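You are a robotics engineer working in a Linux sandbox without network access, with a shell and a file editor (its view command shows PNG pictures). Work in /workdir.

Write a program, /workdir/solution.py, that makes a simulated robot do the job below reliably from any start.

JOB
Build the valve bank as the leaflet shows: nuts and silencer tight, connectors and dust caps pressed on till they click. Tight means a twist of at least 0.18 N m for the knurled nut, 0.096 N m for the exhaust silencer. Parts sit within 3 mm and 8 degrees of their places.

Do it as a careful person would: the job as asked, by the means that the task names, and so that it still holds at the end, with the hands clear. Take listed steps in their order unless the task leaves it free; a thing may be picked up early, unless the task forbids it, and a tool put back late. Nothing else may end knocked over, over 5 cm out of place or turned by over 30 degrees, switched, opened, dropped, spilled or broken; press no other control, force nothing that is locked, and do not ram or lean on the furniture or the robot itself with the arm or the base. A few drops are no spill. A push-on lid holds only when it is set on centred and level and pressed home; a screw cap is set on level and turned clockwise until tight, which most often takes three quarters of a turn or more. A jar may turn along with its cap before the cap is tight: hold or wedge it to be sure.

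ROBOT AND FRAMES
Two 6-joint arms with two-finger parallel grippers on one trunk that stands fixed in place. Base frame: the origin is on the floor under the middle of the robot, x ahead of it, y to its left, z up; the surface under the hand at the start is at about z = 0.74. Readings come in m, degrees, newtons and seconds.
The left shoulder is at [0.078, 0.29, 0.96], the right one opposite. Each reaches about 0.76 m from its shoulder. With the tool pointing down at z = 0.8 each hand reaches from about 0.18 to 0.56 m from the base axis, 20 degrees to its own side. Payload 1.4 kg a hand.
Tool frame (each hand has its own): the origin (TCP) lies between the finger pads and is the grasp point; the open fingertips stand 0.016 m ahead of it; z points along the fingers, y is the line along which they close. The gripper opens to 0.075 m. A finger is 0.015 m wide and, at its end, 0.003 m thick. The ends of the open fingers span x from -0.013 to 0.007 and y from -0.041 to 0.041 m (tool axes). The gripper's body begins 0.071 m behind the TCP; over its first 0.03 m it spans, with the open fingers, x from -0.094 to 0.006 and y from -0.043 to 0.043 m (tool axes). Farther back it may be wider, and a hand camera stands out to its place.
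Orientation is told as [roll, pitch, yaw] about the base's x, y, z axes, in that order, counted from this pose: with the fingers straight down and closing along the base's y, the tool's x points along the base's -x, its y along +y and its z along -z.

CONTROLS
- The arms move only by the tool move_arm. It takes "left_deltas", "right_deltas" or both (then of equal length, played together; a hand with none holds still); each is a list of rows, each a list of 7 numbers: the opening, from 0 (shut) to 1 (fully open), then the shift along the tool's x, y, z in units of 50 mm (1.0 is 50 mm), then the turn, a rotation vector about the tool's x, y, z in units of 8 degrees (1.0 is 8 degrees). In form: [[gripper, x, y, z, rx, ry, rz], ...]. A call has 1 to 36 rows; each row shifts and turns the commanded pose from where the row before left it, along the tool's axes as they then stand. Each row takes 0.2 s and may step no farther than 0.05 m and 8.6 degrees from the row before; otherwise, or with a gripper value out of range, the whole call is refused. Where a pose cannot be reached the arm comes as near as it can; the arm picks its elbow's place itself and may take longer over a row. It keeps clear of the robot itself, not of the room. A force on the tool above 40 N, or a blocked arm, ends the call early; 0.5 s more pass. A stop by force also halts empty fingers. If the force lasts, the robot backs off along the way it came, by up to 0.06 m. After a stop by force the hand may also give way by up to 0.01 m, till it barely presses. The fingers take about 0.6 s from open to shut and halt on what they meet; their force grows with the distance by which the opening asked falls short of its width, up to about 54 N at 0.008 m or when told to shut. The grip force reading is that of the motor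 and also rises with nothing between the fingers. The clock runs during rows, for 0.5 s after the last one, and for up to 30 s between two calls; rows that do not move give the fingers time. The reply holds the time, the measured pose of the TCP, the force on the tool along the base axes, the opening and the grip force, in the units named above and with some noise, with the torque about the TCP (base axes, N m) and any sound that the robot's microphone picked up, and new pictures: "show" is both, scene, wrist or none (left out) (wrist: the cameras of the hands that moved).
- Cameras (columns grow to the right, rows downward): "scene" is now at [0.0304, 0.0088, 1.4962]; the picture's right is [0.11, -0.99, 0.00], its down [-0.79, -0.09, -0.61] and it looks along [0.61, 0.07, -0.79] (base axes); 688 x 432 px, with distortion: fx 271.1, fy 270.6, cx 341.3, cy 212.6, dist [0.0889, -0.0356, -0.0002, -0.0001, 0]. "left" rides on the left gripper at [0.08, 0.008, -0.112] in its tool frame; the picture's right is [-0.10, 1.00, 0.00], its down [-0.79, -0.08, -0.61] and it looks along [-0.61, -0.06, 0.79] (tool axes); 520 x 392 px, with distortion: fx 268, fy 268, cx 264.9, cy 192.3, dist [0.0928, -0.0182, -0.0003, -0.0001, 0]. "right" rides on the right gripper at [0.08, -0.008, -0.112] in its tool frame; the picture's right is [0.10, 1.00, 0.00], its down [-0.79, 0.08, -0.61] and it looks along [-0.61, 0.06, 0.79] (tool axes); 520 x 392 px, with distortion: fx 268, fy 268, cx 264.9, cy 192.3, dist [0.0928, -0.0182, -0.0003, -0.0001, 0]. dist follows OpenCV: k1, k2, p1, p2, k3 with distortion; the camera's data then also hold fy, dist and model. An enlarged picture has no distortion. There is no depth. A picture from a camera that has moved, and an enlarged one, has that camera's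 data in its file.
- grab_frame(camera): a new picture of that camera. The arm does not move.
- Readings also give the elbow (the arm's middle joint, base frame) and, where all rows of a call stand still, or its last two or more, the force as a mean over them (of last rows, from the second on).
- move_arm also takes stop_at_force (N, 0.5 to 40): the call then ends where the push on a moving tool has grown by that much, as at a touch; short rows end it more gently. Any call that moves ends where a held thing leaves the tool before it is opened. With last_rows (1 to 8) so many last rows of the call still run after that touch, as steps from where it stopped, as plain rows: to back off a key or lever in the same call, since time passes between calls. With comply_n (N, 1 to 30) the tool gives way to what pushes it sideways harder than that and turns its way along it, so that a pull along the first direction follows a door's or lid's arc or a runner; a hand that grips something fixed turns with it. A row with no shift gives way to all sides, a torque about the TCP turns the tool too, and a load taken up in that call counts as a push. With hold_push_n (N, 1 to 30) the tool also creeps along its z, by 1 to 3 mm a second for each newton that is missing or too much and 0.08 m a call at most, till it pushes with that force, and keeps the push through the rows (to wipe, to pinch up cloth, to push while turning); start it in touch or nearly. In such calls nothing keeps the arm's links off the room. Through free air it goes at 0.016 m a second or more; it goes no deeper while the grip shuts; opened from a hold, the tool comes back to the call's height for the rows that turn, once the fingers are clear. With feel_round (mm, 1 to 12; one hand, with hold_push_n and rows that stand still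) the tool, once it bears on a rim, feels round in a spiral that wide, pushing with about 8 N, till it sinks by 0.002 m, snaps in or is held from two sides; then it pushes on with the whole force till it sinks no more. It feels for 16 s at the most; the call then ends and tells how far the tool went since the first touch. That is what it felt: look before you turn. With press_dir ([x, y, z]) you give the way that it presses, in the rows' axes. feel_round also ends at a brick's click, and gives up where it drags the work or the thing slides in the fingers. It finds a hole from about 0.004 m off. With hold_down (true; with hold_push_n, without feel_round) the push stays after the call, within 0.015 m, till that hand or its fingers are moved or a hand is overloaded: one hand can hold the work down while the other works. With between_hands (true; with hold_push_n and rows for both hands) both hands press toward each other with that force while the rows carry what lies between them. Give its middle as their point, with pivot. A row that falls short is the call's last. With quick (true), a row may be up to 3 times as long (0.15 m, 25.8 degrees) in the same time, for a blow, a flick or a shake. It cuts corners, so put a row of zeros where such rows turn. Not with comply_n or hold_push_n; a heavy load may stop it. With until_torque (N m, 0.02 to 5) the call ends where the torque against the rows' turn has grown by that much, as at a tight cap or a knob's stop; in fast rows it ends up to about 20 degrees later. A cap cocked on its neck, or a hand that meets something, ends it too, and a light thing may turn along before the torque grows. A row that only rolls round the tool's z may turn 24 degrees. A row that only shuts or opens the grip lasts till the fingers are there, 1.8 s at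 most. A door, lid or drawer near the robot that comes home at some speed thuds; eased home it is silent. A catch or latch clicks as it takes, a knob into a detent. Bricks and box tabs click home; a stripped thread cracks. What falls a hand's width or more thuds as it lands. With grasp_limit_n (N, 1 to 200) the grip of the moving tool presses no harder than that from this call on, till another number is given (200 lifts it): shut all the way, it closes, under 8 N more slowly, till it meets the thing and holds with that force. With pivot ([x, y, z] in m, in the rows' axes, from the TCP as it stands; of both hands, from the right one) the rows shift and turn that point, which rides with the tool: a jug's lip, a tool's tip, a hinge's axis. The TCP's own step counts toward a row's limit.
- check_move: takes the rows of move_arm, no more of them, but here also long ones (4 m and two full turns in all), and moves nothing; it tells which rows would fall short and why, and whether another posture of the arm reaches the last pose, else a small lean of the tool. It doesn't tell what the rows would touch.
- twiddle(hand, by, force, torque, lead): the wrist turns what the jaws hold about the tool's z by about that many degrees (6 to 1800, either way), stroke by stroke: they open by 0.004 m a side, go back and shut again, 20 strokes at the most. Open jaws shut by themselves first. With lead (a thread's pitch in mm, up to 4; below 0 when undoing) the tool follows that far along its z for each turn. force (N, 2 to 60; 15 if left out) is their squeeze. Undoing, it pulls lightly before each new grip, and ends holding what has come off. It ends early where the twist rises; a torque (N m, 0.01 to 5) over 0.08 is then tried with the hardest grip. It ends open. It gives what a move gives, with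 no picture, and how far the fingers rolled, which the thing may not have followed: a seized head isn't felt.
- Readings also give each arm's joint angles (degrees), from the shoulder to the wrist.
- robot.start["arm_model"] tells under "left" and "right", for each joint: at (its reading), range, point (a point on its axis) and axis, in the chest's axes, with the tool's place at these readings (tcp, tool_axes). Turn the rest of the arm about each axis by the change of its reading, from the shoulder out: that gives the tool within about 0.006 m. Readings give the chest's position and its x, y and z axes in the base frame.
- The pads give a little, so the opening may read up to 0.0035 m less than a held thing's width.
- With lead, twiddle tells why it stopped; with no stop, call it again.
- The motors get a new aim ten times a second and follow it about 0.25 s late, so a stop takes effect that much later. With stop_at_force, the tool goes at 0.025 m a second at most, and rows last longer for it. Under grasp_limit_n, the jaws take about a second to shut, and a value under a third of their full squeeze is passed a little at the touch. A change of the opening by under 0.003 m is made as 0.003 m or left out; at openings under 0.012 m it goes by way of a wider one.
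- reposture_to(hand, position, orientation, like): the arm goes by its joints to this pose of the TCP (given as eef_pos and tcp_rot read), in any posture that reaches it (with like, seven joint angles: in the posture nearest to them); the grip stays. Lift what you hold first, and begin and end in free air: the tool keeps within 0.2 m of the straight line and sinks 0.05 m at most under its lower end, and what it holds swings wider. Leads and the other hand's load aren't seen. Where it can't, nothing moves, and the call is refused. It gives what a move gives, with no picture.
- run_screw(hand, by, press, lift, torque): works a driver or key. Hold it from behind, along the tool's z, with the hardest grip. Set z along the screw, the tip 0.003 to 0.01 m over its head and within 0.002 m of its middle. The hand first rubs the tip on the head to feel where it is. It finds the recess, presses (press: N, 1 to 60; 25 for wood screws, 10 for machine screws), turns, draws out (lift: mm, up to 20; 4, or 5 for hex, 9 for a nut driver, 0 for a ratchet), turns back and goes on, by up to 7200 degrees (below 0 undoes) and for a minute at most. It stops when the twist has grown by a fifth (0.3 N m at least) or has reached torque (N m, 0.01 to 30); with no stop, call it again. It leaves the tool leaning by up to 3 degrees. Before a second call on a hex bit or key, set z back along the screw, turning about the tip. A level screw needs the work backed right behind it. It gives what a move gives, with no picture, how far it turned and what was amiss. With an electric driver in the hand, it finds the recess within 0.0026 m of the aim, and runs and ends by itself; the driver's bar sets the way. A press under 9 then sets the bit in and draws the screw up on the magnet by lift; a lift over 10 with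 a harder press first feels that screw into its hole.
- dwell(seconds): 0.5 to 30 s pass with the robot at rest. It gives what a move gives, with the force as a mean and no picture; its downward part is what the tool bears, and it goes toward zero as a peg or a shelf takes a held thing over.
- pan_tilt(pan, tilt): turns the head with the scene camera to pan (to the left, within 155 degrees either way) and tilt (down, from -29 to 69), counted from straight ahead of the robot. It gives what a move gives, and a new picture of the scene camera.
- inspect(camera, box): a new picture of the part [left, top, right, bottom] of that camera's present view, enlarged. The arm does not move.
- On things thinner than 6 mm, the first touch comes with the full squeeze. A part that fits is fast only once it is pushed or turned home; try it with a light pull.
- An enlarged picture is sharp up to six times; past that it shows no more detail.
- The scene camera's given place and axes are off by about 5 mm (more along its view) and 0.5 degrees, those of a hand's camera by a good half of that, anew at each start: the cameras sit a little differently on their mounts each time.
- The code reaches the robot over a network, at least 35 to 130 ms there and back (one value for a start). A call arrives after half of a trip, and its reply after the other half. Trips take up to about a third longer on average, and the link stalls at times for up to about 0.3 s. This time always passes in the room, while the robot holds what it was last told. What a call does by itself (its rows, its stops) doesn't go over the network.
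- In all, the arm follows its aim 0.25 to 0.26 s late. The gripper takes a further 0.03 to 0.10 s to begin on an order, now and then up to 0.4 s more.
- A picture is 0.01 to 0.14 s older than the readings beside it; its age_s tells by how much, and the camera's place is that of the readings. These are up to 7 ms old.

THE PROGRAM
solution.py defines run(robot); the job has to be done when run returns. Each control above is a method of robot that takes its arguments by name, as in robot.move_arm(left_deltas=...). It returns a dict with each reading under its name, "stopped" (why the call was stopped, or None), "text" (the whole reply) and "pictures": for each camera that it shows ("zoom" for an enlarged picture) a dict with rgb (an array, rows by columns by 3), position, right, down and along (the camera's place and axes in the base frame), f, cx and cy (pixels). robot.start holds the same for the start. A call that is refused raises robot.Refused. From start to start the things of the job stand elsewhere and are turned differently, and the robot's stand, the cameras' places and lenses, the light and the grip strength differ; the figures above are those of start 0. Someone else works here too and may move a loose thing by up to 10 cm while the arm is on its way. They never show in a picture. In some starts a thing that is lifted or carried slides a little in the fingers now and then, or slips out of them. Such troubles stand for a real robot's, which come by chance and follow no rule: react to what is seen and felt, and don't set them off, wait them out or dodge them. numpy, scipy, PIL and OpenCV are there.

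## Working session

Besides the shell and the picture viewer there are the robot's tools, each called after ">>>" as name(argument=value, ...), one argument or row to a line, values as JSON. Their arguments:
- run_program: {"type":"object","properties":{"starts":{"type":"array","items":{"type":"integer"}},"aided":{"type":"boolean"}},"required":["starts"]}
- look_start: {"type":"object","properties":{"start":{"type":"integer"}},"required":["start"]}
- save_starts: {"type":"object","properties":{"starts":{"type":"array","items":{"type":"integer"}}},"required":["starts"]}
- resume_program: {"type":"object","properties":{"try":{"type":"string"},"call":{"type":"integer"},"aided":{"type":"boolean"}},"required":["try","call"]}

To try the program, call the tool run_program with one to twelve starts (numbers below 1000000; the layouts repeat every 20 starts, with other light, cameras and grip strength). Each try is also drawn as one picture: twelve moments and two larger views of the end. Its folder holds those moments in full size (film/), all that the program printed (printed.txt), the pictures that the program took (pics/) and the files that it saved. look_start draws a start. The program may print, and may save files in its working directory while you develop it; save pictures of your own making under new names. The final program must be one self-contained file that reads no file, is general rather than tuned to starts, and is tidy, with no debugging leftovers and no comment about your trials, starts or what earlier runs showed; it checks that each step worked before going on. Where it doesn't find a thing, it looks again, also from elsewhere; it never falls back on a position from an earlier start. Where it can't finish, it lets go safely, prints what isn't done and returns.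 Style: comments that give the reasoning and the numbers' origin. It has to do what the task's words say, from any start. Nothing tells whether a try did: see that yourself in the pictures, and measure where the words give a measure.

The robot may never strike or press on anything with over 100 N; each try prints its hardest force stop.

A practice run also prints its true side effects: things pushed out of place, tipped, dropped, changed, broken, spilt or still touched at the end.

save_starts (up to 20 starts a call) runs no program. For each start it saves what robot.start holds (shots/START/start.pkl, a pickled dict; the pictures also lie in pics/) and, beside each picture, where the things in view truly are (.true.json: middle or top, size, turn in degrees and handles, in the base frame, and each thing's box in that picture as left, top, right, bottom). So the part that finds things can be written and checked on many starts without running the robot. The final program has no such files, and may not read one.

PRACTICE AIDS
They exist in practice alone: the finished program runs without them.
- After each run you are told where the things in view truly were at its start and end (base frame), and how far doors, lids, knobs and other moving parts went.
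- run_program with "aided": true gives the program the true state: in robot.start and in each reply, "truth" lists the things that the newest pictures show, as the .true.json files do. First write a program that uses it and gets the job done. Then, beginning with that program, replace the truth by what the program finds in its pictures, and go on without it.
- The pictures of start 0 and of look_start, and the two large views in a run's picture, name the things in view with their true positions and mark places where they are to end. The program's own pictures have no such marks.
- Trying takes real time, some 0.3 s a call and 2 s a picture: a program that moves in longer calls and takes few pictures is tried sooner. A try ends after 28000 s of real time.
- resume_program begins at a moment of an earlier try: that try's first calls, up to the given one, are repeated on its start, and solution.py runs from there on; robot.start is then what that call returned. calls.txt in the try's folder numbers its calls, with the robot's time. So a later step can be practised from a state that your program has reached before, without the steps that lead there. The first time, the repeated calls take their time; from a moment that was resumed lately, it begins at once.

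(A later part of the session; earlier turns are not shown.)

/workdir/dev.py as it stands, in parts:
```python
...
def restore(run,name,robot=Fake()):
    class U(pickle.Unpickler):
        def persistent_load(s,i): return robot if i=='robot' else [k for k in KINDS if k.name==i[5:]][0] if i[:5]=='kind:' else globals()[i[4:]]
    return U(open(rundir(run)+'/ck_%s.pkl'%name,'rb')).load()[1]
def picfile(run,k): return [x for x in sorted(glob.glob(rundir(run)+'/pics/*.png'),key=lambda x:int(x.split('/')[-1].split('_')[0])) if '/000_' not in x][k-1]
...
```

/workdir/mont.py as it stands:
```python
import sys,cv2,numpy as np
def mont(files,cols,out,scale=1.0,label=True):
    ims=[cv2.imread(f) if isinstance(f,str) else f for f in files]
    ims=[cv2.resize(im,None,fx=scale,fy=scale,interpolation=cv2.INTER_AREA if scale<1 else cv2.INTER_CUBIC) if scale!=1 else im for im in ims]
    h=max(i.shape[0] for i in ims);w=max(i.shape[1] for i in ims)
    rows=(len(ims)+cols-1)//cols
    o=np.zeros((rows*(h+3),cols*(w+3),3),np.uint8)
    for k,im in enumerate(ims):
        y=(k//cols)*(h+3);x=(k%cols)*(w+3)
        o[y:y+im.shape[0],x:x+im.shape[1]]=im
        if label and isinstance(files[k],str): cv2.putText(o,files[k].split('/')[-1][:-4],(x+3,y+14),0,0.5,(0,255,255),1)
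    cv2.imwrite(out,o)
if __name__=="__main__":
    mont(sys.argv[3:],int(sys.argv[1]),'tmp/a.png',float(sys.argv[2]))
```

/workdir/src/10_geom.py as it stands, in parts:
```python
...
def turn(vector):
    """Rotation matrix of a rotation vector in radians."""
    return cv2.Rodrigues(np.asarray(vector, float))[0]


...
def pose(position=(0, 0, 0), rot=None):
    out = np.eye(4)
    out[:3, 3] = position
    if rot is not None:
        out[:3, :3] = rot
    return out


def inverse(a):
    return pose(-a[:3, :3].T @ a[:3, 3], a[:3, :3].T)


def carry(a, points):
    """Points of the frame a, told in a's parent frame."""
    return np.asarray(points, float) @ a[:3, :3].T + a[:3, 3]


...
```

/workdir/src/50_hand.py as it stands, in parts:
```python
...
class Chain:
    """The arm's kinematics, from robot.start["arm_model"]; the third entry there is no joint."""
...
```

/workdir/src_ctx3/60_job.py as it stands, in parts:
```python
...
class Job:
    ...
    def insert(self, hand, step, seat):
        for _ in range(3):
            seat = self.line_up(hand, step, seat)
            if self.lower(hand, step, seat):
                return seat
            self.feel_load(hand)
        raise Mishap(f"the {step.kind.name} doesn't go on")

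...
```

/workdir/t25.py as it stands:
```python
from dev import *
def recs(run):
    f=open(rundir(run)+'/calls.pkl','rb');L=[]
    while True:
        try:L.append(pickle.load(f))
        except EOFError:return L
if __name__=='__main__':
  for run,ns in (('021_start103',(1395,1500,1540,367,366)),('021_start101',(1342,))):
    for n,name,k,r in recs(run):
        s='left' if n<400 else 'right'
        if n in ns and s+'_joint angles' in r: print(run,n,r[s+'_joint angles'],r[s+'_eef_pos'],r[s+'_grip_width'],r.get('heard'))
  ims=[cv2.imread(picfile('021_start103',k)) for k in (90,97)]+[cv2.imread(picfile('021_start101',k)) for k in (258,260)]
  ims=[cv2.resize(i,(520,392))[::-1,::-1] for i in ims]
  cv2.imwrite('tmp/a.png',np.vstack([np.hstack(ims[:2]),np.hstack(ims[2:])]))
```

```bash
cd /workdir; cat > t51.py <<'E'
from dev import *
from t25 import recs
def frames(ch,q):
    frame,points=np.eye(4),[]
    for point,axis,angle in zip(ch.points,ch.axes,q-ch.home):
        points.append(carry(frame,point));rot=turn(axis*angle);frame=frame@pose(point-rot@point,rot)
    return np.array(points),frame@ch.tool
for run,ns in (('023_start109',(402,515)),('023_start111',(568,582,645))):
    R=recs(run);job=restore(run,'silencer');h=job.hands[1]
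    for n in ns:
        r=R[n-1][3];q=np.radians(r['right_joint angles'])[Chain.JOINTS]
        P,t=frames(h.chain,q);print(n,'pts',*P[2:].round(),'tcp',t[:3,3].round(),'cam',carry(t,(80,-8,-112)).round())
print(np.degrees(h.chain.limits));print(h.chain.points,h.chain.tool)
print(carry(inverse(h.chain.tool),h.chain.points))
E
python3 t51.py; grep -n "450\|451\|449" runs/023_start110/calls.txt | head; python3 - <<'E'
import sys;sys.path.insert(0,'/workdir')
from t25 import recs
R=recs('023_start110')
for n in range(443,453):
    r=R[n-1];print(n,r[1],len(r[2].get('right_deltas',[])),[r[3].get('right_'+k) for k in('eef_pos','tcp_rot','contact_force','grip_width')])
E
```

```text
289:289 450.0 s inspect
290:290 451.6 s inspect
449:449 690.7 s move_arm
450:450 691.7 s move_arm
451:451 693.3 s move_arm
443 move_arm 4 [[0.4816, -0.2794, 0.7837], [1.3, 31.5, 86.3], [-3.2, -0.5, 4.8], 0.0268]
444 move_arm 2 [[0.4827, -0.2793, 0.7829], [1.1, 31.4, 86.2], [-6.4, -1.2, 7.5], 0.0268]
445 move_arm 2 [[0.4829, -0.2793, 0.7828], [1.5, 31.5, 86.4], [-8.8, -2.2, 11.6], 0.0267]
446 move_arm 2 [[0.483, -0.2794, 0.7827], [1.6, 31.6, 86.5], [-2.6, 0.3, 14.1], 0.0267]
447 move_arm 2 [[0.4831, -0.2793, 0.7824], [1.6, 31.5, 86.6], [-4.3, 1.1, 16.9], 0.0266]
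448 move_arm 2 [[0.4832, -0.2795, 0.7821], [1.8, 31.5, 86.8], [-7.7, -0.4, 19.5], 0.0266]
449 move_arm 2 [[0.4834, -0.2797, 0.7819], [1.8, 31.5, 86.9], [-5.6, 2.0, 21.5], 0.0264]
450 move_arm 2 [[0.4835, -0.2798, 0.7812], [1.5, 31.4, 86.8], [-4.9, 1.8, 25.3], 0.0264]
451 move_arm 2 [[0.481, -0.2802, 0.786], [2.9, 32.0, 87.7], [1.5, 1.4, 1.2], 0.027]
452 move_arm 2 [[0.4842, -0.279, 0.7847], [1.8, 31.7, 87.2], [-0.2, 0.3, 0.6], 0.027]Traceback (most recent call last):
  File "/workdir/t51.py", line 9, in <module>
    R=recs(run);job=restore(run,'silencer');h=job.hands[1]
                    ~~~~~~~^^^^^^^^^^^^^^^^
  File "/workdir/dev.py", line 27, in restore
    return U(open(rundir(run)+'/ck_%s.pkl'%name,'rb')).load()[1]
           ~~~~~~~~~~~~~~~~~~~~~~~~~~~~~~~~~~~~~~~~~~~~~~~~^^
  File "/workdir/dev.py", line 26, in persistent_load
    def persistent_load(s,i): return robot if i=='robot' else [k for k in KINDS if k.name==i[5:]][0] if i[:5]=='kind:' else globals()[i[4:]]
                                                              ~~~~~~~~~~~~~~~~~~~~~~~~~~~~~~~~~~~^^^
IndexError: list index out of range
```

```bash
cd /workdir; cat src/20_shape.py src/40_fit.py; sed -i 's/\[k for k in KINDS if/[k for k in KINDS+[HOLDER,UNKNOWN] if/' dev.py dbg.py; python3 t51.py
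```

```text
# ---------------------------------------------------------------- shapes

class Shape:
    """A rigid thing as a camera sees it: points on its edges, and convex solids that hide them."""

    def __init__(self, step=1.0):
        self.step = step                    # spacing of the edge points
        self.points = np.zeros((0, 3))
        self.tangents = np.zeros((0, 3))
        self.cones = []                     # x, y, r0, z0, r1, z1: their outline depends on the view
        self.solids = []                    # (planes, centre, radius)

    def _edge(self, points, tangents):
        self.points = np.vstack([self.points, points])
        self.tangents = np.vstack([self.tangents, tangents])

    def line(self, a, b):
        a, b = np.array(a, float), np.array(b, float)
        count = int(np.linalg.norm(b - a) / self.step - 0.63)      # keep off the corners
        if count > 0:
            share = (np.arange(count) + 1.0) / (count + 1)
            self._edge(a + share[:, None] * (b - a), np.tile(unit(b - a), (count, 1)))
        return self

    def loop(self, corners):
        for a, b in zip(corners, np.roll(corners, -1, axis=0)):
            self.line(a, b)
        return self

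    def circle(self, r, z, x=0.0, y=0.0):
        angle = np.linspace(0, 2 * np.pi, max(12, int(2 * np.pi * r / self.step + 0.37)), endpoint=False)
        c, s = np.cos(angle), np.sin(angle)
        self._edge(np.c_[x + r * c, y + r * s, z + 0 * c], np.c_[-s, c, 0 * c])
        return self

    def solid(self, corners):
        """The convex hull of the corners hides what lies behind it."""
        corners = np.array(corners, float)
        planes = np.unique(ConvexHull(corners).equations.round(5), axis=0)
        centre = (corners.min(axis=0) + corners.max(axis=0)) / 2
        self.solids.append((planes, centre, np.linalg.norm(corners - centre, axis=1).max()))
        return self

    def prism(self, sides, levels, x=0.0, y=0.0, foot=True):
        """Upright prism. sides: (direction in degrees, distance); levels: (z, inset), for chamfers."""
        angle, reach = np.array(sides, float).T
        normals = np.c_[np.cos(np.radians(angle)), np.sin(np.radians(angle))]
        pairs = np.stack([normals, np.roll(normals, -1, axis=0)], axis=1)
        loops = []
        for z, inset in levels:
            corners = np.linalg.solve(pairs, np.c_[reach, np.roll(reach, -1)][..., None] - inset)[..., 0]
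            loops.append(np.c_[corners + (x, y), np.full(len(corners), z)])
        for corners in loops[0 if foot else 1:]:
            self.loop(corners)
        for lower, upper in zip(loops, loops[1:]):
            for a, b in zip(lower, upper):
                self.line(a, b)
        return self.solid(np.vstack(loops))

    def box(self, x0, x1, y0, y1, z0, z1, chamfer=0.0, foot=True):
        levels = [(z0, 0), (z1 - chamfer, 0), (z1, chamfer)] if chamfer else [(z0, 0), (z1, 0)]
        return self.prism([(0, x1), (90, y1), (180, -x0), (270, -y0)], levels, foot=foot)

    def lathe(self, profile, x=0.0, y=0.0, foot=True):
        """Upright turned body with a convex profile of (r, z), from the bottom up."""
        for r, z in profile[0 if foot else 1:]:
            self.circle(r, z, x, y)
        self.cones += [(x, y, *a, *b) for a, b in zip(profile, profile[1:]) if b[1] - a[1] > 2]
        angle = np.radians(np.arange(0, 360, 18))
        return self.solid([(x + r * math.cos(a), y + r * math.sin(a), z) for r, z in profile for a in angle])

    def add(self, other, at):
        """Take in another shape; its turned bodies keep their outline only if it stands upright."""
        self._edge(carry(at, other.points), other.tangents @ at[:3, :3].T)
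        if at[2, 2] > 0.999:
            for x, y, r0, z0, r1, z1 in other.cones:
                x, y, z = carry(at, (x, y, 0))
                self.cones.append((x, y, r0, z0 + z, r1, z1 + z))
        for planes, centre, radius in other.solids:
            normals = planes[:, :3] @ at[:3, :3].T
            self.solids.append((np.c_[normals, planes[:, 3] - normals @ at[:3, 3]], carry(at, centre), radius))
        return self

    def edges(self, eye):
        """All edge points and their tangents for an eye at this place, hidden or not."""
        points, tangents = [self.points], [self.tangents]
        for x, y, r0, z0, r1, z1 in self.cones:
            radius_at_eye = r0 + (r1 - r0) * (eye[2] - z0) / (z1 - z0)
            spread = math.acos(np.clip(radius_at_eye / max(math.hypot(eye[0] - x, eye[1] - y), 1e-6), -1, 1))
            count = max(1, int((z1 - z0) / self.step - 0.63))
            share = (np.arange(count)[:, None] + 1.0) / (count + 1)
            for angle in math.atan2(eye[1] - y, eye[0] - x) + np.array([spread, -spread]):
                a, b = (np.array([x + r * math.cos(angle), y + r * math.sin(angle), z]) for r, z in ((r0, z0), (r1, z1)))
                points.append(a + share * (b - a))
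                tangents.append(np.tile(unit(b - a), (count, 1)))
        return np.vstack(points), np.vstack(tangents)

    def hides(self, points, eye, grow=-0.12):
        """Which points lie behind a solid. Solids are shrunk a little, so as not to hide their own edges."""
        hidden = np.zeros(len(points), bool)
        rays = unit(eye - points)
        for planes, centre, radius in self.solids:
            along = ((centre - points) * rays).sum(axis=1)
            miss = ((centre - points) ** 2).sum(axis=1) - along ** 2
            near = np.flatnonzero(~hidden & (miss < (radius + abs(grow)) ** 2) & (along > -radius))
            if len(near):
                outside = points[near] @ planes[:, :3].T + planes[:, 3] - grow
                rate = rays[near] @ planes[:, :3].T
                cross = -outside / np.where(np.abs(rate) < 1e-9, 1e-9, rate)
                enter = np.where(rate <= -1e-9, cross, 0).max(axis=1)
                leave = np.where(rate > -1e-9, cross, np.inf).min(axis=1)
                hidden[near] = (leave > np.maximum(enter, 0)) & (enter < np.linalg.norm(eye - points[near], axis=1))
        return hidden

    def distance(self, points):
        """About how near the nearest of the points comes to a solid."""
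        return min((points @ planes[:, :3].T + planes[:, 3]).max(axis=1).min(initial=np.inf) for planes, _, _ in self.solids)


def hexagon(across_flats, start=0):
    return [(start + 60 * k, across_flats / 2) for k in range(6)]


def square(side):
    return [(90 * k, side / 2) for k in range(4)]


# ---------------------------------------------------------------- fitting shapes to pictures

class Picture:
    """One picture with its lens. Points are told in the camera's frame (right, down, along)."""

    def __init__(self, data):
        self.rgb = np.ascontiguousarray(data["rgb"], np.uint8)
        self.height, self.width = self.rgb.shape[:2]
        self.focal = np.array([data["f"], data.get("fy", data["f"])], float)
        self.centre = np.array([data["cx"], data["cy"]]) - 0.5      # cx and cy count from the first pixel's corner
        self.k1, self.k2 = data["dist"][:2] if "dist" in data else (0.0, 0.0)
        self.camera = pose(1000 * np.array(data["position"]),
                           tidy_rot(np.array([data["right"], data["down"], data["along"]]).T))
        self.smooth = cv2.GaussianBlur(self.rgb.astype(np.float32), (0, 0), 0.7)
        # Most pixels lie on plain surfaces, so the median gradient is the grain's.
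        self.grain = float(np.median(self._contrast(self.smooth[::3, 2:] - self.smooth[::3, :-2], self.smooth[::3, 1:-1])))

    @staticmethod
    def _contrast(difference, level):
        """Colour difference, raised in the dark, where an edge of the same contrast is fainter."""
        return 10 * np.sqrt(difference ** 2 @ np.ones(3, np.float32) / (level @ np.full(3, 1 / 3, np.float32) + 20))

    def pixels(self, points):
        flat = points[..., :2] / np.maximum(points[..., 2:], 1e-6)
        r2 = np.minimum((flat ** 2).sum(axis=-1, keepdims=True), 4.0)
        return flat * (1 + self.k1 * r2 + self.k2 * r2 ** 2) * self.focal + self.centre

    def rays(self, pixels):
        bent = (np.asarray(pixels, float) - self.centre) / self.focal
        flat = bent
        for _ in range(6):
            r2 = (flat ** 2).sum(axis=-1, keepdims=True)
            flat = bent / (1 + self.k1 * r2 + self.k2 * r2 ** 2)
        return np.concatenate([flat, np.ones_like(flat[..., :1])], axis=-1)

    def inside(self, pixels, margin=3):
        return ((pixels > margin) & (pixels < (self.width - 1 - margin, self.height - 1 - margin))).all(axis=-1)

    def box_round(self, point, span):
        """The box to enlarge for span mm across at a point; enlarging is sharp up to six times."""
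        size = np.array([self.width, self.height], float)
        half = size / 2 * np.clip(span * self.focal[0] / point[2] / self.width, 1 / 6, 0.999)
        middle = np.clip(self.pixels(point), half, size - half)
        return [int(round(v)) for v in (*(middle - half), *(middle + half))]

    def colours(self, pixels):
        pixels = np.asarray(pixels, np.float32)
        flat = pixels.reshape(len(pixels), -1, 2)
        out = cv2.remap(self.smooth, flat, None, cv2.INTER_LINEAR, borderMode=cv2.BORDER_REPLICATE)
        return out.reshape(pixels.shape[:-1] + (3,))

    def profiles(self, pixels, normals, reach):
        """Edge strength across each pixel's edge, from -reach to reach, averaged over 5 px along it."""
        across = np.arange(-reach - 1, reach + 2)[None, :, None] * normals[:, None]
        along = (normals[:, ::-1] * (-1, 1))[:, None]
        colour = sum(self.colours(pixels[:, None] + across + k * along) for k in (-2, -1, 0, 1, 2)) / 5
        return self._contrast(colour[:, 2:] - colour[:, :-2], colour[:, 1:-1])

    def nearest_edges(self, pixels, normals, reach):
        """Distance from each pixel to the likeliest edge along its normal, and that edge's weight."""
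        strength = self.profiles(pixels, normals, reach + 1)
        before, here, after = strength[:, :-2], strength[:, 1:-1], strength[:, 2:]
        floor = 1.2 * self.grain + 1.5
        weight = np.where((here >= before) & (here > after) & (here > floor), 1 - (floor / np.maximum(here, floor)) ** 0.7, 0)
        offset = np.arange(-reach, reach + 1) + 0.5 * (after - before) / np.maximum(2 * here - before - after, 1e-6)
        best = np.argmax(weight * np.exp(-1.5 * np.minimum(offset / reach, 3) ** 2), axis=1)
        rows = np.arange(len(best))
        return np.clip(offset[rows, best], -reach - 1, reach + 1), weight[rows, best]


def visible_edges(picture, shape, at, blockers=()):
    """Indices of the shape's edge points that this picture shows, with all points and tangents.

    at is the shape's pose in the camera's frame; blockers are (shape, pose, margin) in front of it.
    """
    eye = inverse(at)[:3, 3]
    points, tangents = shape.edges(eye)
    seen = carry(at, points)
    steep = np.linalg.norm(np.cross(unit(points - eye), tangents), axis=1) > 0.25     # not seen end on
    index = np.flatnonzero((seen[:, 2] > 30) & picture.inside(picture.pixels(seen)) & steep)
    for other, other_at, margin in blockers:
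        back = inverse(other_at)
        index = index[~other.hides(carry(back, seen[index]), back[:3, 3], margin)]
    return index[~shape.hides(points[index], eye)], points, tangents


def edge_normals(picture, at, points, tangents):
    pixels = picture.pixels(carry(at, points))
    along = unit(picture.pixels(carry(at, points + 0.05 * tangents)) - pixels)
    return pixels, along[:, ::-1] * (1, -1)


def slide_onto(picture, shape, at, reach, blockers=(), about=(0, 0, 0)):
    """Turn the view so that the shape's edges best cover the picture's, trying all shifts up to reach mm."""
    index, points, tangents = visible_edges(picture, shape, at, blockers)
    if len(index) < 10:
        return at
    index = index[::max(1, len(index) // 500)]
    pixels, normals = edge_normals(picture, at, points[index], tangents[index])
    middle = carry(at, about)
    reach_px = reach * picture.focal[0] / middle[2]
    shrink = max(1.0, reach_px / 20)         # search on a coarser picture when the way is long
    low = np.maximum(pixels.min(axis=0) - reach_px - 4 * shrink, 0).astype(int)
    high = (pixels.max(axis=0) + reach_px + 4 * shrink).astype(int)
    small = picture.smooth[low[1]:high[1], low[0]:high[0]]
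    small = cv2.resize(small, None, fx=1 / shrink, fy=1 / shrink, interpolation=cv2.INTER_AREA)
    gx, gy = (cv2.Sobel(small, cv2.CV_32F, *order, scale=0.25) for order in ((1, 0), (0, 1)))
    span = int(reach_px / shrink) + 1
    spots = np.round((pixels - low + 0.5) / shrink - 0.5).astype(int)
    sector = np.round(np.arctan2(normals[:, 1], normals[:, 0]) / np.pi * 8).astype(int) % 8
    score = np.zeros((2 * span + 1,) * 2, np.float32)
    for k in np.unique(sector):
        c, s = math.cos(k * np.pi / 8), math.sin(k * np.pi / 8)
        # An edge counts only as far as it runs the right way, and a strong one little more than a weak one.
        match = picture._contrast(c * gx + s * gy, small) - picture._contrast(c * gy - s * gx, small)
        match = np.tanh(np.maximum(match, 0) / (2 * picture.grain + 8)).astype(np.float32)
        match = np.pad(cv2.GaussianBlur(match, (0, 0), 1.0), (span, span + 1))
        for u, v in spots[sector == k]:
            score += match[v:v + 2 * span + 1, u:u + 2 * span + 1]
    v, u = np.unravel_index(np.argmax(score), score.shape)
    anchor = np.median(pixels, axis=0)
    a, b = unit(picture.rays([anchor, anchor + (np.array([u, v]) - span) * shrink]))
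    at = nudged(at, np.r_[0, 0, 0, np.cross(a, b)], (0, 0, 0))
    return slide_onto(picture, shape, at, reach / 8, blockers, about) if shrink > 1.5 else at


class Fit:
    """A fitted pose, its covariance (steps in the camera's frame) and the share of edge points found."""

    def __init__(self, at, covariance, share, count):
        self.at, self.covariance, self.share, self.count = at, covariance, share, count

    def merit(self):
        return self.share if self.count > 30 else 0.0


def spread(shift, degrees, axes=None):
    """Inverse covariance of a pose from its standard errors along and about the given axes."""
    weights = np.diag(1 / np.r_[np.broadcast_to(shift, 3), np.radians(np.broadcast_to(degrees, 3))] ** 2)
    both = np.kron(np.eye(2), np.eye(3) if axes is None else axes)
    return both @ weights @ both.T


def fit_shape(pictures, shape, start, prior, trust, blockers=(), reaches=(6, 4, 3, 2, 2)):
    """Pose of a shape in the frame of the camera that took all the pictures.

    The pose is drawn toward prior with the inverse covariance trust. Each round matches the edge
    points to edges within a reach (px), then solves with outliers weighted down.
    """
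    at = start
    normal_matrix, found, total = trust, 0, 0
    for reach in reaches:
        matches = []
        for picture in pictures:
            index, points, tangents = visible_edges(picture, shape, at, blockers)
            if len(index):
                pixels, normals = edge_normals(picture, at, points[index], tangents[index])
                offset, weight = picture.nearest_edges(pixels, normals, reach)
                matches.append((picture, points[index], normals, pixels + offset[:, None] * normals, weight))
        for _ in range(3):
            normal_matrix, pull, found, total = trust.copy(), trust @ gap(at, prior), 0, 0
            for picture, points, normals, targets, weight in matches:
                seen = carry(at, points)
                pixels = picture.pixels(seen)
                error = ((targets - pixels) * normals).sum(axis=1)
                slope = np.stack([((picture.pixels(seen + 0.01 * e) - pixels) * normals).sum(axis=1) / 0.01
                                  for e in np.eye(3)], axis=1)
                jacobian = np.c_[slope, np.cross(seen - at[:3, 3], slope)]
                # An edge is good to 0.3 px and the model to 0.06 mm; neighbours share their errors,
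                # so some eight points count as one.
                variance = 0.3 ** 2 + (0.06 * picture.focal[0] / seen[:, 2]) ** 2
                w = weight / (1 + error ** 2 / (variance + (reach / 4) ** 2)) ** 2 / variance / 8
                normal_matrix += jacobian.T @ (w[:, None] * jacobian)
                pull += jacobian.T @ (w * error)
                found += np.count_nonzero((weight > 0.1) & (error ** 2 < 6 * variance))
                total += len(error)
            at = nudged(at, np.linalg.solve(normal_matrix, pull))
    return Fit(at, np.linalg.inv(normal_matrix), found / max(total, 1), total)


def search_shape(picture, shape, prior, covariance, blockers=(), enough=0.7):
    """Fit a shape from a rough pose: where it is expected and, unless that fits well, wherever it could be."""
    trust = np.linalg.inv(covariance)
    sideways = math.sqrt(np.linalg.eigvalsh(covariance[:2, :2])[-1])
    best = None
    if sideways < 1.5:
        best = fit_shape([picture], shape, prior, prior, trust, blockers)
    twist = math.sqrt(covariance[5, 5])
    for roll in (0, 1, -1, 2, -2) if twist > 0.015 else (0,):
        if best and best.share > enough:
            break
        start = slide_onto(picture, shape, nudged(prior, np.r_[0, 0, 0, 0, 0, roll * twist]), 4 + 3 * sideways, blockers)
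        for reaches in ((12, 10, 8, 6, 4, 3, 2, 2), (5, 4, 3, 2)):
            fit = fit_shape([picture], shape, start, prior, trust / 2, blockers, reaches)
            fit = fit_shape([picture], shape, fit.at, prior, trust, blockers, reaches=(2,))
            if not best or fit.share > best.share:
                best = fit
            if best.share > enough:
                break
    return best


def search_leaning(picture, shape, prior, blockers, round_part):
    """Fit a part that may have tipped by up to some 25 degrees, and shifted by some millimetres."""
    axes = prior[:3, :3]
    trust = spread(4, (15, 15, 0.01 if round_part else 8), axes)
    fits = []
    for lean, count in ((0, 1), (9, 6), (20, 10)):
        for angle in np.arange(count) * 2 * np.pi / count:
            tip = axes @ np.radians((lean * math.cos(angle), lean * math.sin(angle), 0))
            start = slide_onto(picture, shape, nudged(prior, np.r_[0, 0, 0, tip]), 14, blockers)
            fits.append(fit_shape([picture], shape, start, prior, trust, blockers, reaches=(12, 10, 8, 6, 4, 3, 2, 2)))
        if max(map(Fit.merit, fits)) > 0.8:
            break
    return max(fits, key=Fit.merit)


402 pts [  39. -299. 1221.] [ 216. -307. 1041.] [ 290. -310. 1002.] [ 277. -309.  951.] tcp [ 314. -311.  817.] cam [ 184. -311.  865.]
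515 pts [  78. -251. 1222.] [ 146.  -64. 1068.] [ 170.    0. 1019.] [184. -30. 978.] tcp [251. -18. 858.] cam [114. -33. 873.]
568 pts [  87. -245. 1221.] [ 176.  -65. 1068.] [ 206.   -3. 1021.] [217. -33. 979.] tcp [284. -25. 859.] cam [147. -30. 874.]
582 pts [  73. -280. 1224.] [ 174. -126. 1052.] [ 219.  -59. 1030.] [227. -68. 978.] tcp [286. -29. 860.] cam [ 170. -102.  871.]
645 pts [ 117. -185. 1201.] [ 215.   10. 1074.] [ 234.   48. 1002.] [239.   3. 976.] tcp [299. -18. 853.] cam [175.  38. 874.]
[[-148.  173.]
 [ -88.  118.]
 [   2.  175.]
 [ -88.   88.]
 [   2.  178.]
 [-118.  118.]]
[[  59.94 -300.11  919.4 ]
 [  76.64 -311.12  960.3 ]
 [  92.64 -321.72 1223.6 ]
 [ 302.61 -460.16 1242.6 ]
 [ 336.4  -482.37 1169.1 ]
 [ 303.51 -461.26 1133.3 ]] [[  -1.      0.      0.    260.01]
 [   0.      1.     -0.02 -463.45]
 [  -0.     -0.02   -1.   1002.2 ]
 [   0.      0.      0.      1.  ]]
[[ 200.56  164.48   79.27]
 [ 183.7   152.8    38.62]
 [ 166.76  137.69 -224.4 ]
 [ -43.45   -0.79 -240.27]
 [ -77.01  -21.68 -166.28]
 [ -43.96   -0.01 -130.96]]
```

```bash
cd /workdir; for s in 109 112; do awk '/==== left dust cap/{exit} {print}' runs/023_start$s/log.txt | tail -32 | cut -c1-170; done; grep -B5 -A3 "MISHAP \[464\]" runs/023_start112/log.txt | cut -c1-200;  grep -B7 "MISHAP \[61\]" runs/023_start112/log.txt | cut -c1-200
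```

```text
     49 [0.83 0.7  0.09] raw 0.04 twist -0.04 [2.7 0.6 1.2] w 17.3 False
     34 [ 0.76  0.4  -0.25] raw 0.10 twist 0.02 [6.1 3.1 2.9] w 17.3 False
     19 [ 0.53 -0.24 -1.06] raw 0.07 twist -0.01 [4.  1.1 2.6] w 17.3 False
     4 [ 0.1  -0.71 -1.68] raw 0.06 twist -0.02 [-1.3 -1.4  1.9] w 17.3 False
     -11 [ 0.02 -0.87 -1.85] raw 0.08 twist 0.00 [ 0.8 -1.6  1.5] w 17.3 False
     -26 [-0.11 -1.3  -1.79] raw 0.09 twist 0.02 [-3.9 -3.3 -0.1] w 17.3 False
     -40 [-0.58 -1.28 -1.45] raw 0.11 twist 0.03 [ 1.1 -1.   1.6] w 17.3 False
  renew [-0.52 -0.59 -1.98  0.03  0.27  0.1 ] [ 0.08 -1.89 -1.78  0.03  0.27 -0.1 ]
  bank p53 True 0.73 598 [-0.04 -0.4   0.23 -0.05 -0.06  0.  ]
  fitted p54 silencer 0.94 444 [-0.17  0.02  0.46] slide 0.7 lean 0.8 yaw -39.1
  settle [ 0.31  0.43 -1.13]
     66 [ 1.11  1.36 -0.32] raw 0.09 twist 0.01 [2.6 0.4 2.6] w 17.3 False
     51 [ 1.36  1.53 -0.41] raw 0.11 twist 0.03 [7.8 2.  0.1] w 17.3 False
     36 [ 1.48  0.97 -1.14] raw 0.11 twist 0.03 [2.8 1.3 0. ] w 17.3 False
     21 [ 1.31  0.29 -2.04] raw 0.08 twist 0.00 [ 0.7 -0.1  1.7] w 17.3 False
     6 [ 1.63 -0.8  -2.57] raw 0.08 twist -0.00 [-5.3 -3.4 -0.3] w 17.3 False
     -9 [ 1.48 -1.1  -2.54] raw 0.06 twist -0.02 [-1.7 -1.8  1.4] w 17.3 False
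     -24 [ 1.36 -1.51 -2.29] raw 0.10 twist 0.02 [-1.6 -1.8  0.6] w 17.3 False
     -39 [ 0.69 -1.98 -2.31] raw 0.09 twist 0.01 [-2.4 -2.1  0.9] w 17.3 False
  renew [ 0.5  -0.65 -1.08  0.12  0.17  0.26] [ 0.5  -0.65 -1.08  0.12  0.17  0.26]
  bank p55 True 0.7 592 [-0.05 -0.1  -0.01 -0.05 -0.02  0.05]
  fitted p56 silencer 0.93 442 [-0.29  0.04 -0.08] slide 0.6 lean 0.9 yaw -38.5
  settle [ 0.56 -0.52 -1.33]
     66 [1.22 0.33 0.19] raw 0.20 twist 0.13 [6.3 1.5 1.8] w 17.4 False
     51 [ 1.69  0.73 -0.02] raw 0.28 twist 0.20 [ 2.2 -0.5  1.3] w 17.9 False
  renew [ 0.14 -0.92  0.97  0.03 -0.35 -0.48] [ 0.84 -0.92  1.47  0.03 -0.35 -0.38]
  bank p57 True 0.82 806 [ 1.08  1.19 -0.85  0.08  0.06  0.01]
  fitted p58 silencer 0.89 459 [-0.19  0.14  0.44] slide -1.5 lean 0.5 yaw 59.6
  settle [ 0.12  0.14 -0.39]
     54 [1.49 0.22 2.42] raw 0.47 twist 0.39 [ 2.4 -0.8  2.7] w 17.0 True
  bank p59 True 0.76 994 [-0.19  0.94  0.    0.04 -0.02  0.04]
  fitted p60 silencer 0.93 419 [-0.22  0.12  0.47] slide -1.7 lean 0.7 yaw 59.8
     49 [ 2.46 -1.23 -0.7 ] raw 0.06 twist -0.03 [0.6 0.5 2.8] w 17.3 False
     34 [ 2.04 -0.56 -1.06] raw 0.07 twist -0.02 [2.  0.3 2.5] w 17.3 False
     19 [ 2.   -0.98 -1.64] raw 0.06 twist -0.03 [-1.9 -1.   1.5] w 17.3 False
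     4 [ 1.96 -1.67 -1.98] raw 0.01 twist -0.08 [-5.9 -3.   3.3] w 17.3 False
     -11 [ 1.67 -2.26 -1.99] raw 0.07 twist -0.02 [-2.3 -2.2  1.2] w 17.3 False
     -26 [ 1.64 -2.62 -2.34] raw 0.01 twist -0.08 [-1.1 -1.9  1.1] w 17.3 False
     -40 [ 1.45 -3.13 -2.38] raw 0.06 twist -0.03 [-1.6 -2.4  1.7] w 17.3 False
  renew [ 0.64  0.23 -0.95  0.31  0.15  0.38] [ 0.14 -0.07 -1.35  0.21  0.17  0.38]
  bank p67 True 0.78 550 [-0.2  -0.15  0.04  0.   -0.04 -0.01]
  fitted p68 silencer 0.95 464 [-0.3   0.03  0.44] slide 1.3 lean 0.5 yaw -39.4
  settle [ 0.25  0.19 -1.5 ]
     65 [1.26 0.77 0.18] raw 0.08 twist -0.01 [ 0.3 -1.4  3.2] w 17.3 False
     50 [2.09 0.5  0.03] raw 0.04 twist -0.05 [3.3 0.7 1.8] w 17.3 False
     35 [ 2.37 -0.02 -0.83] raw 0.06 twist -0.03 [-5.6 -1.6  0.6] w 17.3 False
     20 [ 2.56 -0.18 -0.89] raw 0.04 twist -0.05 [ 0.  -0.8  0.9] w 17.3 False
     5 [ 2.49 -1.25 -1.09] raw 0.01 twist -0.08 [-5.3 -1.6  0.7] w 17.3 False
     -10 [ 2.44 -1.69 -1.4 ] raw 0.08 twist -0.01 [-1.4 -2.6  0.2] w 17.3 False
     -25 [ 2.36 -2.58 -2.13] raw 0.09 twist -0.00 [-5.7 -3.6  0. ] w 17.3 False
     -40 [ 2.31 -2.89 -1.91] raw 0.12 twist 0.03 [-1.5 -3.2  1.3] w 17.3 False
  renew [ 0.47 -0.05 -2.27  0.01  0.21  0.28] [ 0.87 -0.25 -1.47 -0.    0.12  0.34]
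  bank p69 True 0.76 559 [ 0.13 -0.05  0.08 -0.01 -0.06  0.03]
  fitted p70 silencer 0.92 460 [-0.37  0.03  0.09] slide 1.3 lean 0.4 yaw -38.9
  settle [ 0.65  0.02 -1.69]
     66 [ 1.69  0.3  -0.26] raw 0.17 twist 0.08 [3.2 0.4 2.8] w 17.5 False
     51 [ 2.84  0.8  -0.67] raw 0.27 twist 0.18 [6.  1.5 1.1] w 18.0 False
  renew [ 0.22 -0.35 -1.11  0.03 -0.03 -0.36] [-0.08 -0.45 -0.91 -0.05  0.03 -0.16]
  bank p71 True 0.85 774 [ 0.05  1.95 -0.57  0.03  0.06  0.  ]
  fitted p72 silencer 0.93 463 [-0.1   0.07  0.38] slide -1.3 lean 0.4 yaw 59.6
  settle [ 0.37 -0.41 -0.8 ]
     54 [ 0.92 -0.24  0.74] raw 0.48 twist 0.39 [6.8 0.7 0.5] w 17.0 True
  bank p73 True 0.74 932 [-0.19  0.42 -0.06  0.1  -0.   -0.  ]
  fitted p74 silencer 0.93 422 [-0.15  0.08  0.68] slide -1.1 lean 0.4 yaw 59.7
==== right dust cap [458] 715.2
  examine p126 dust cap [ 394.06 -388.19  746.  ] 0.86 372 [ 391.05 -386.79  761.31] up [-0.01  0.   -1.  ] yaw -117
  regrasp 25.7 w 18 fingers [ 0.62  0.36 -0.69]
  renew [ 0.29  0.75 -1.94  0.04  0.19  0.05] [ 0.19  0.05 -0.84 -0.01  0.15 -0.03]
  part p127 0.46 312 False
MISHAP [464] right dust cap the dust cap is not where it was
  renew [ 1.01 -1.2   3.43 -0.19 -0.54  0.04] [ 1.01 -1.2   3.33 -0.19 -0.54  0.04]
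survey p133 [494.79 -11.57 778.  ] 18 connector [ 547. -381.] 32; holder [ 615. -335.] 33; unknown thing [ 394. -388.] 0; unknown thing [692. 241.] 0;
  examine p134 dust cap [ 393.99 -388.09  746.  ] 0.87 369 [ 391.16 -386.62  761.35] up [-0.  0. -1.] yaw -119
  examine p27 silencer [ 572.34 -336.59  746.  ] 0.74 495 [ 558.28 -327.44  758.39] up [-0.   -0.99 -0.15] yaw -139
  regrasp 25.0 w 36 fingers [ 0.2   0.17 -0.97]
  renew [-1.48  1.07 -4.51  0.33  0.17  0.24] [-1.38  1.07 -4.41  0.33  0.17  0.24]
  part p28 0.89 471 [-0.82 -0.11  0.13  0.39  0.48  0.25]
  part p29 0.88 472 [-0.35  0.23  0.48  0.93  0.24  0.83]
  settle [-0.39  0.28 -0.75]
   [61] stopped in row 6 (right hand): the held thing left the tool; the commanded pose is now the measured one
MISHAP [61] silencer stopped in row 6 (right hand): the held thing left the tool; the commanded pose is now the measured one
```

```bash
cd /workdir; cat > t52.py <<'E'
from dev import *
ims=[cv2.resize(cv2.imread(picfile(r,k)),(520,392))[::-1,::-1] for r,k in (('023_start112',126),('023_start112',127),('023_start112',139),('023_start112',161),('023_start112',149),('023_start109',108))]
cv2.imwrite('tmp/a.png',np.vstack([np.hstack(ims[:3]),np.hstack(ims[3:])]))
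E
python3 t52.py
```

```text
(no output)
```

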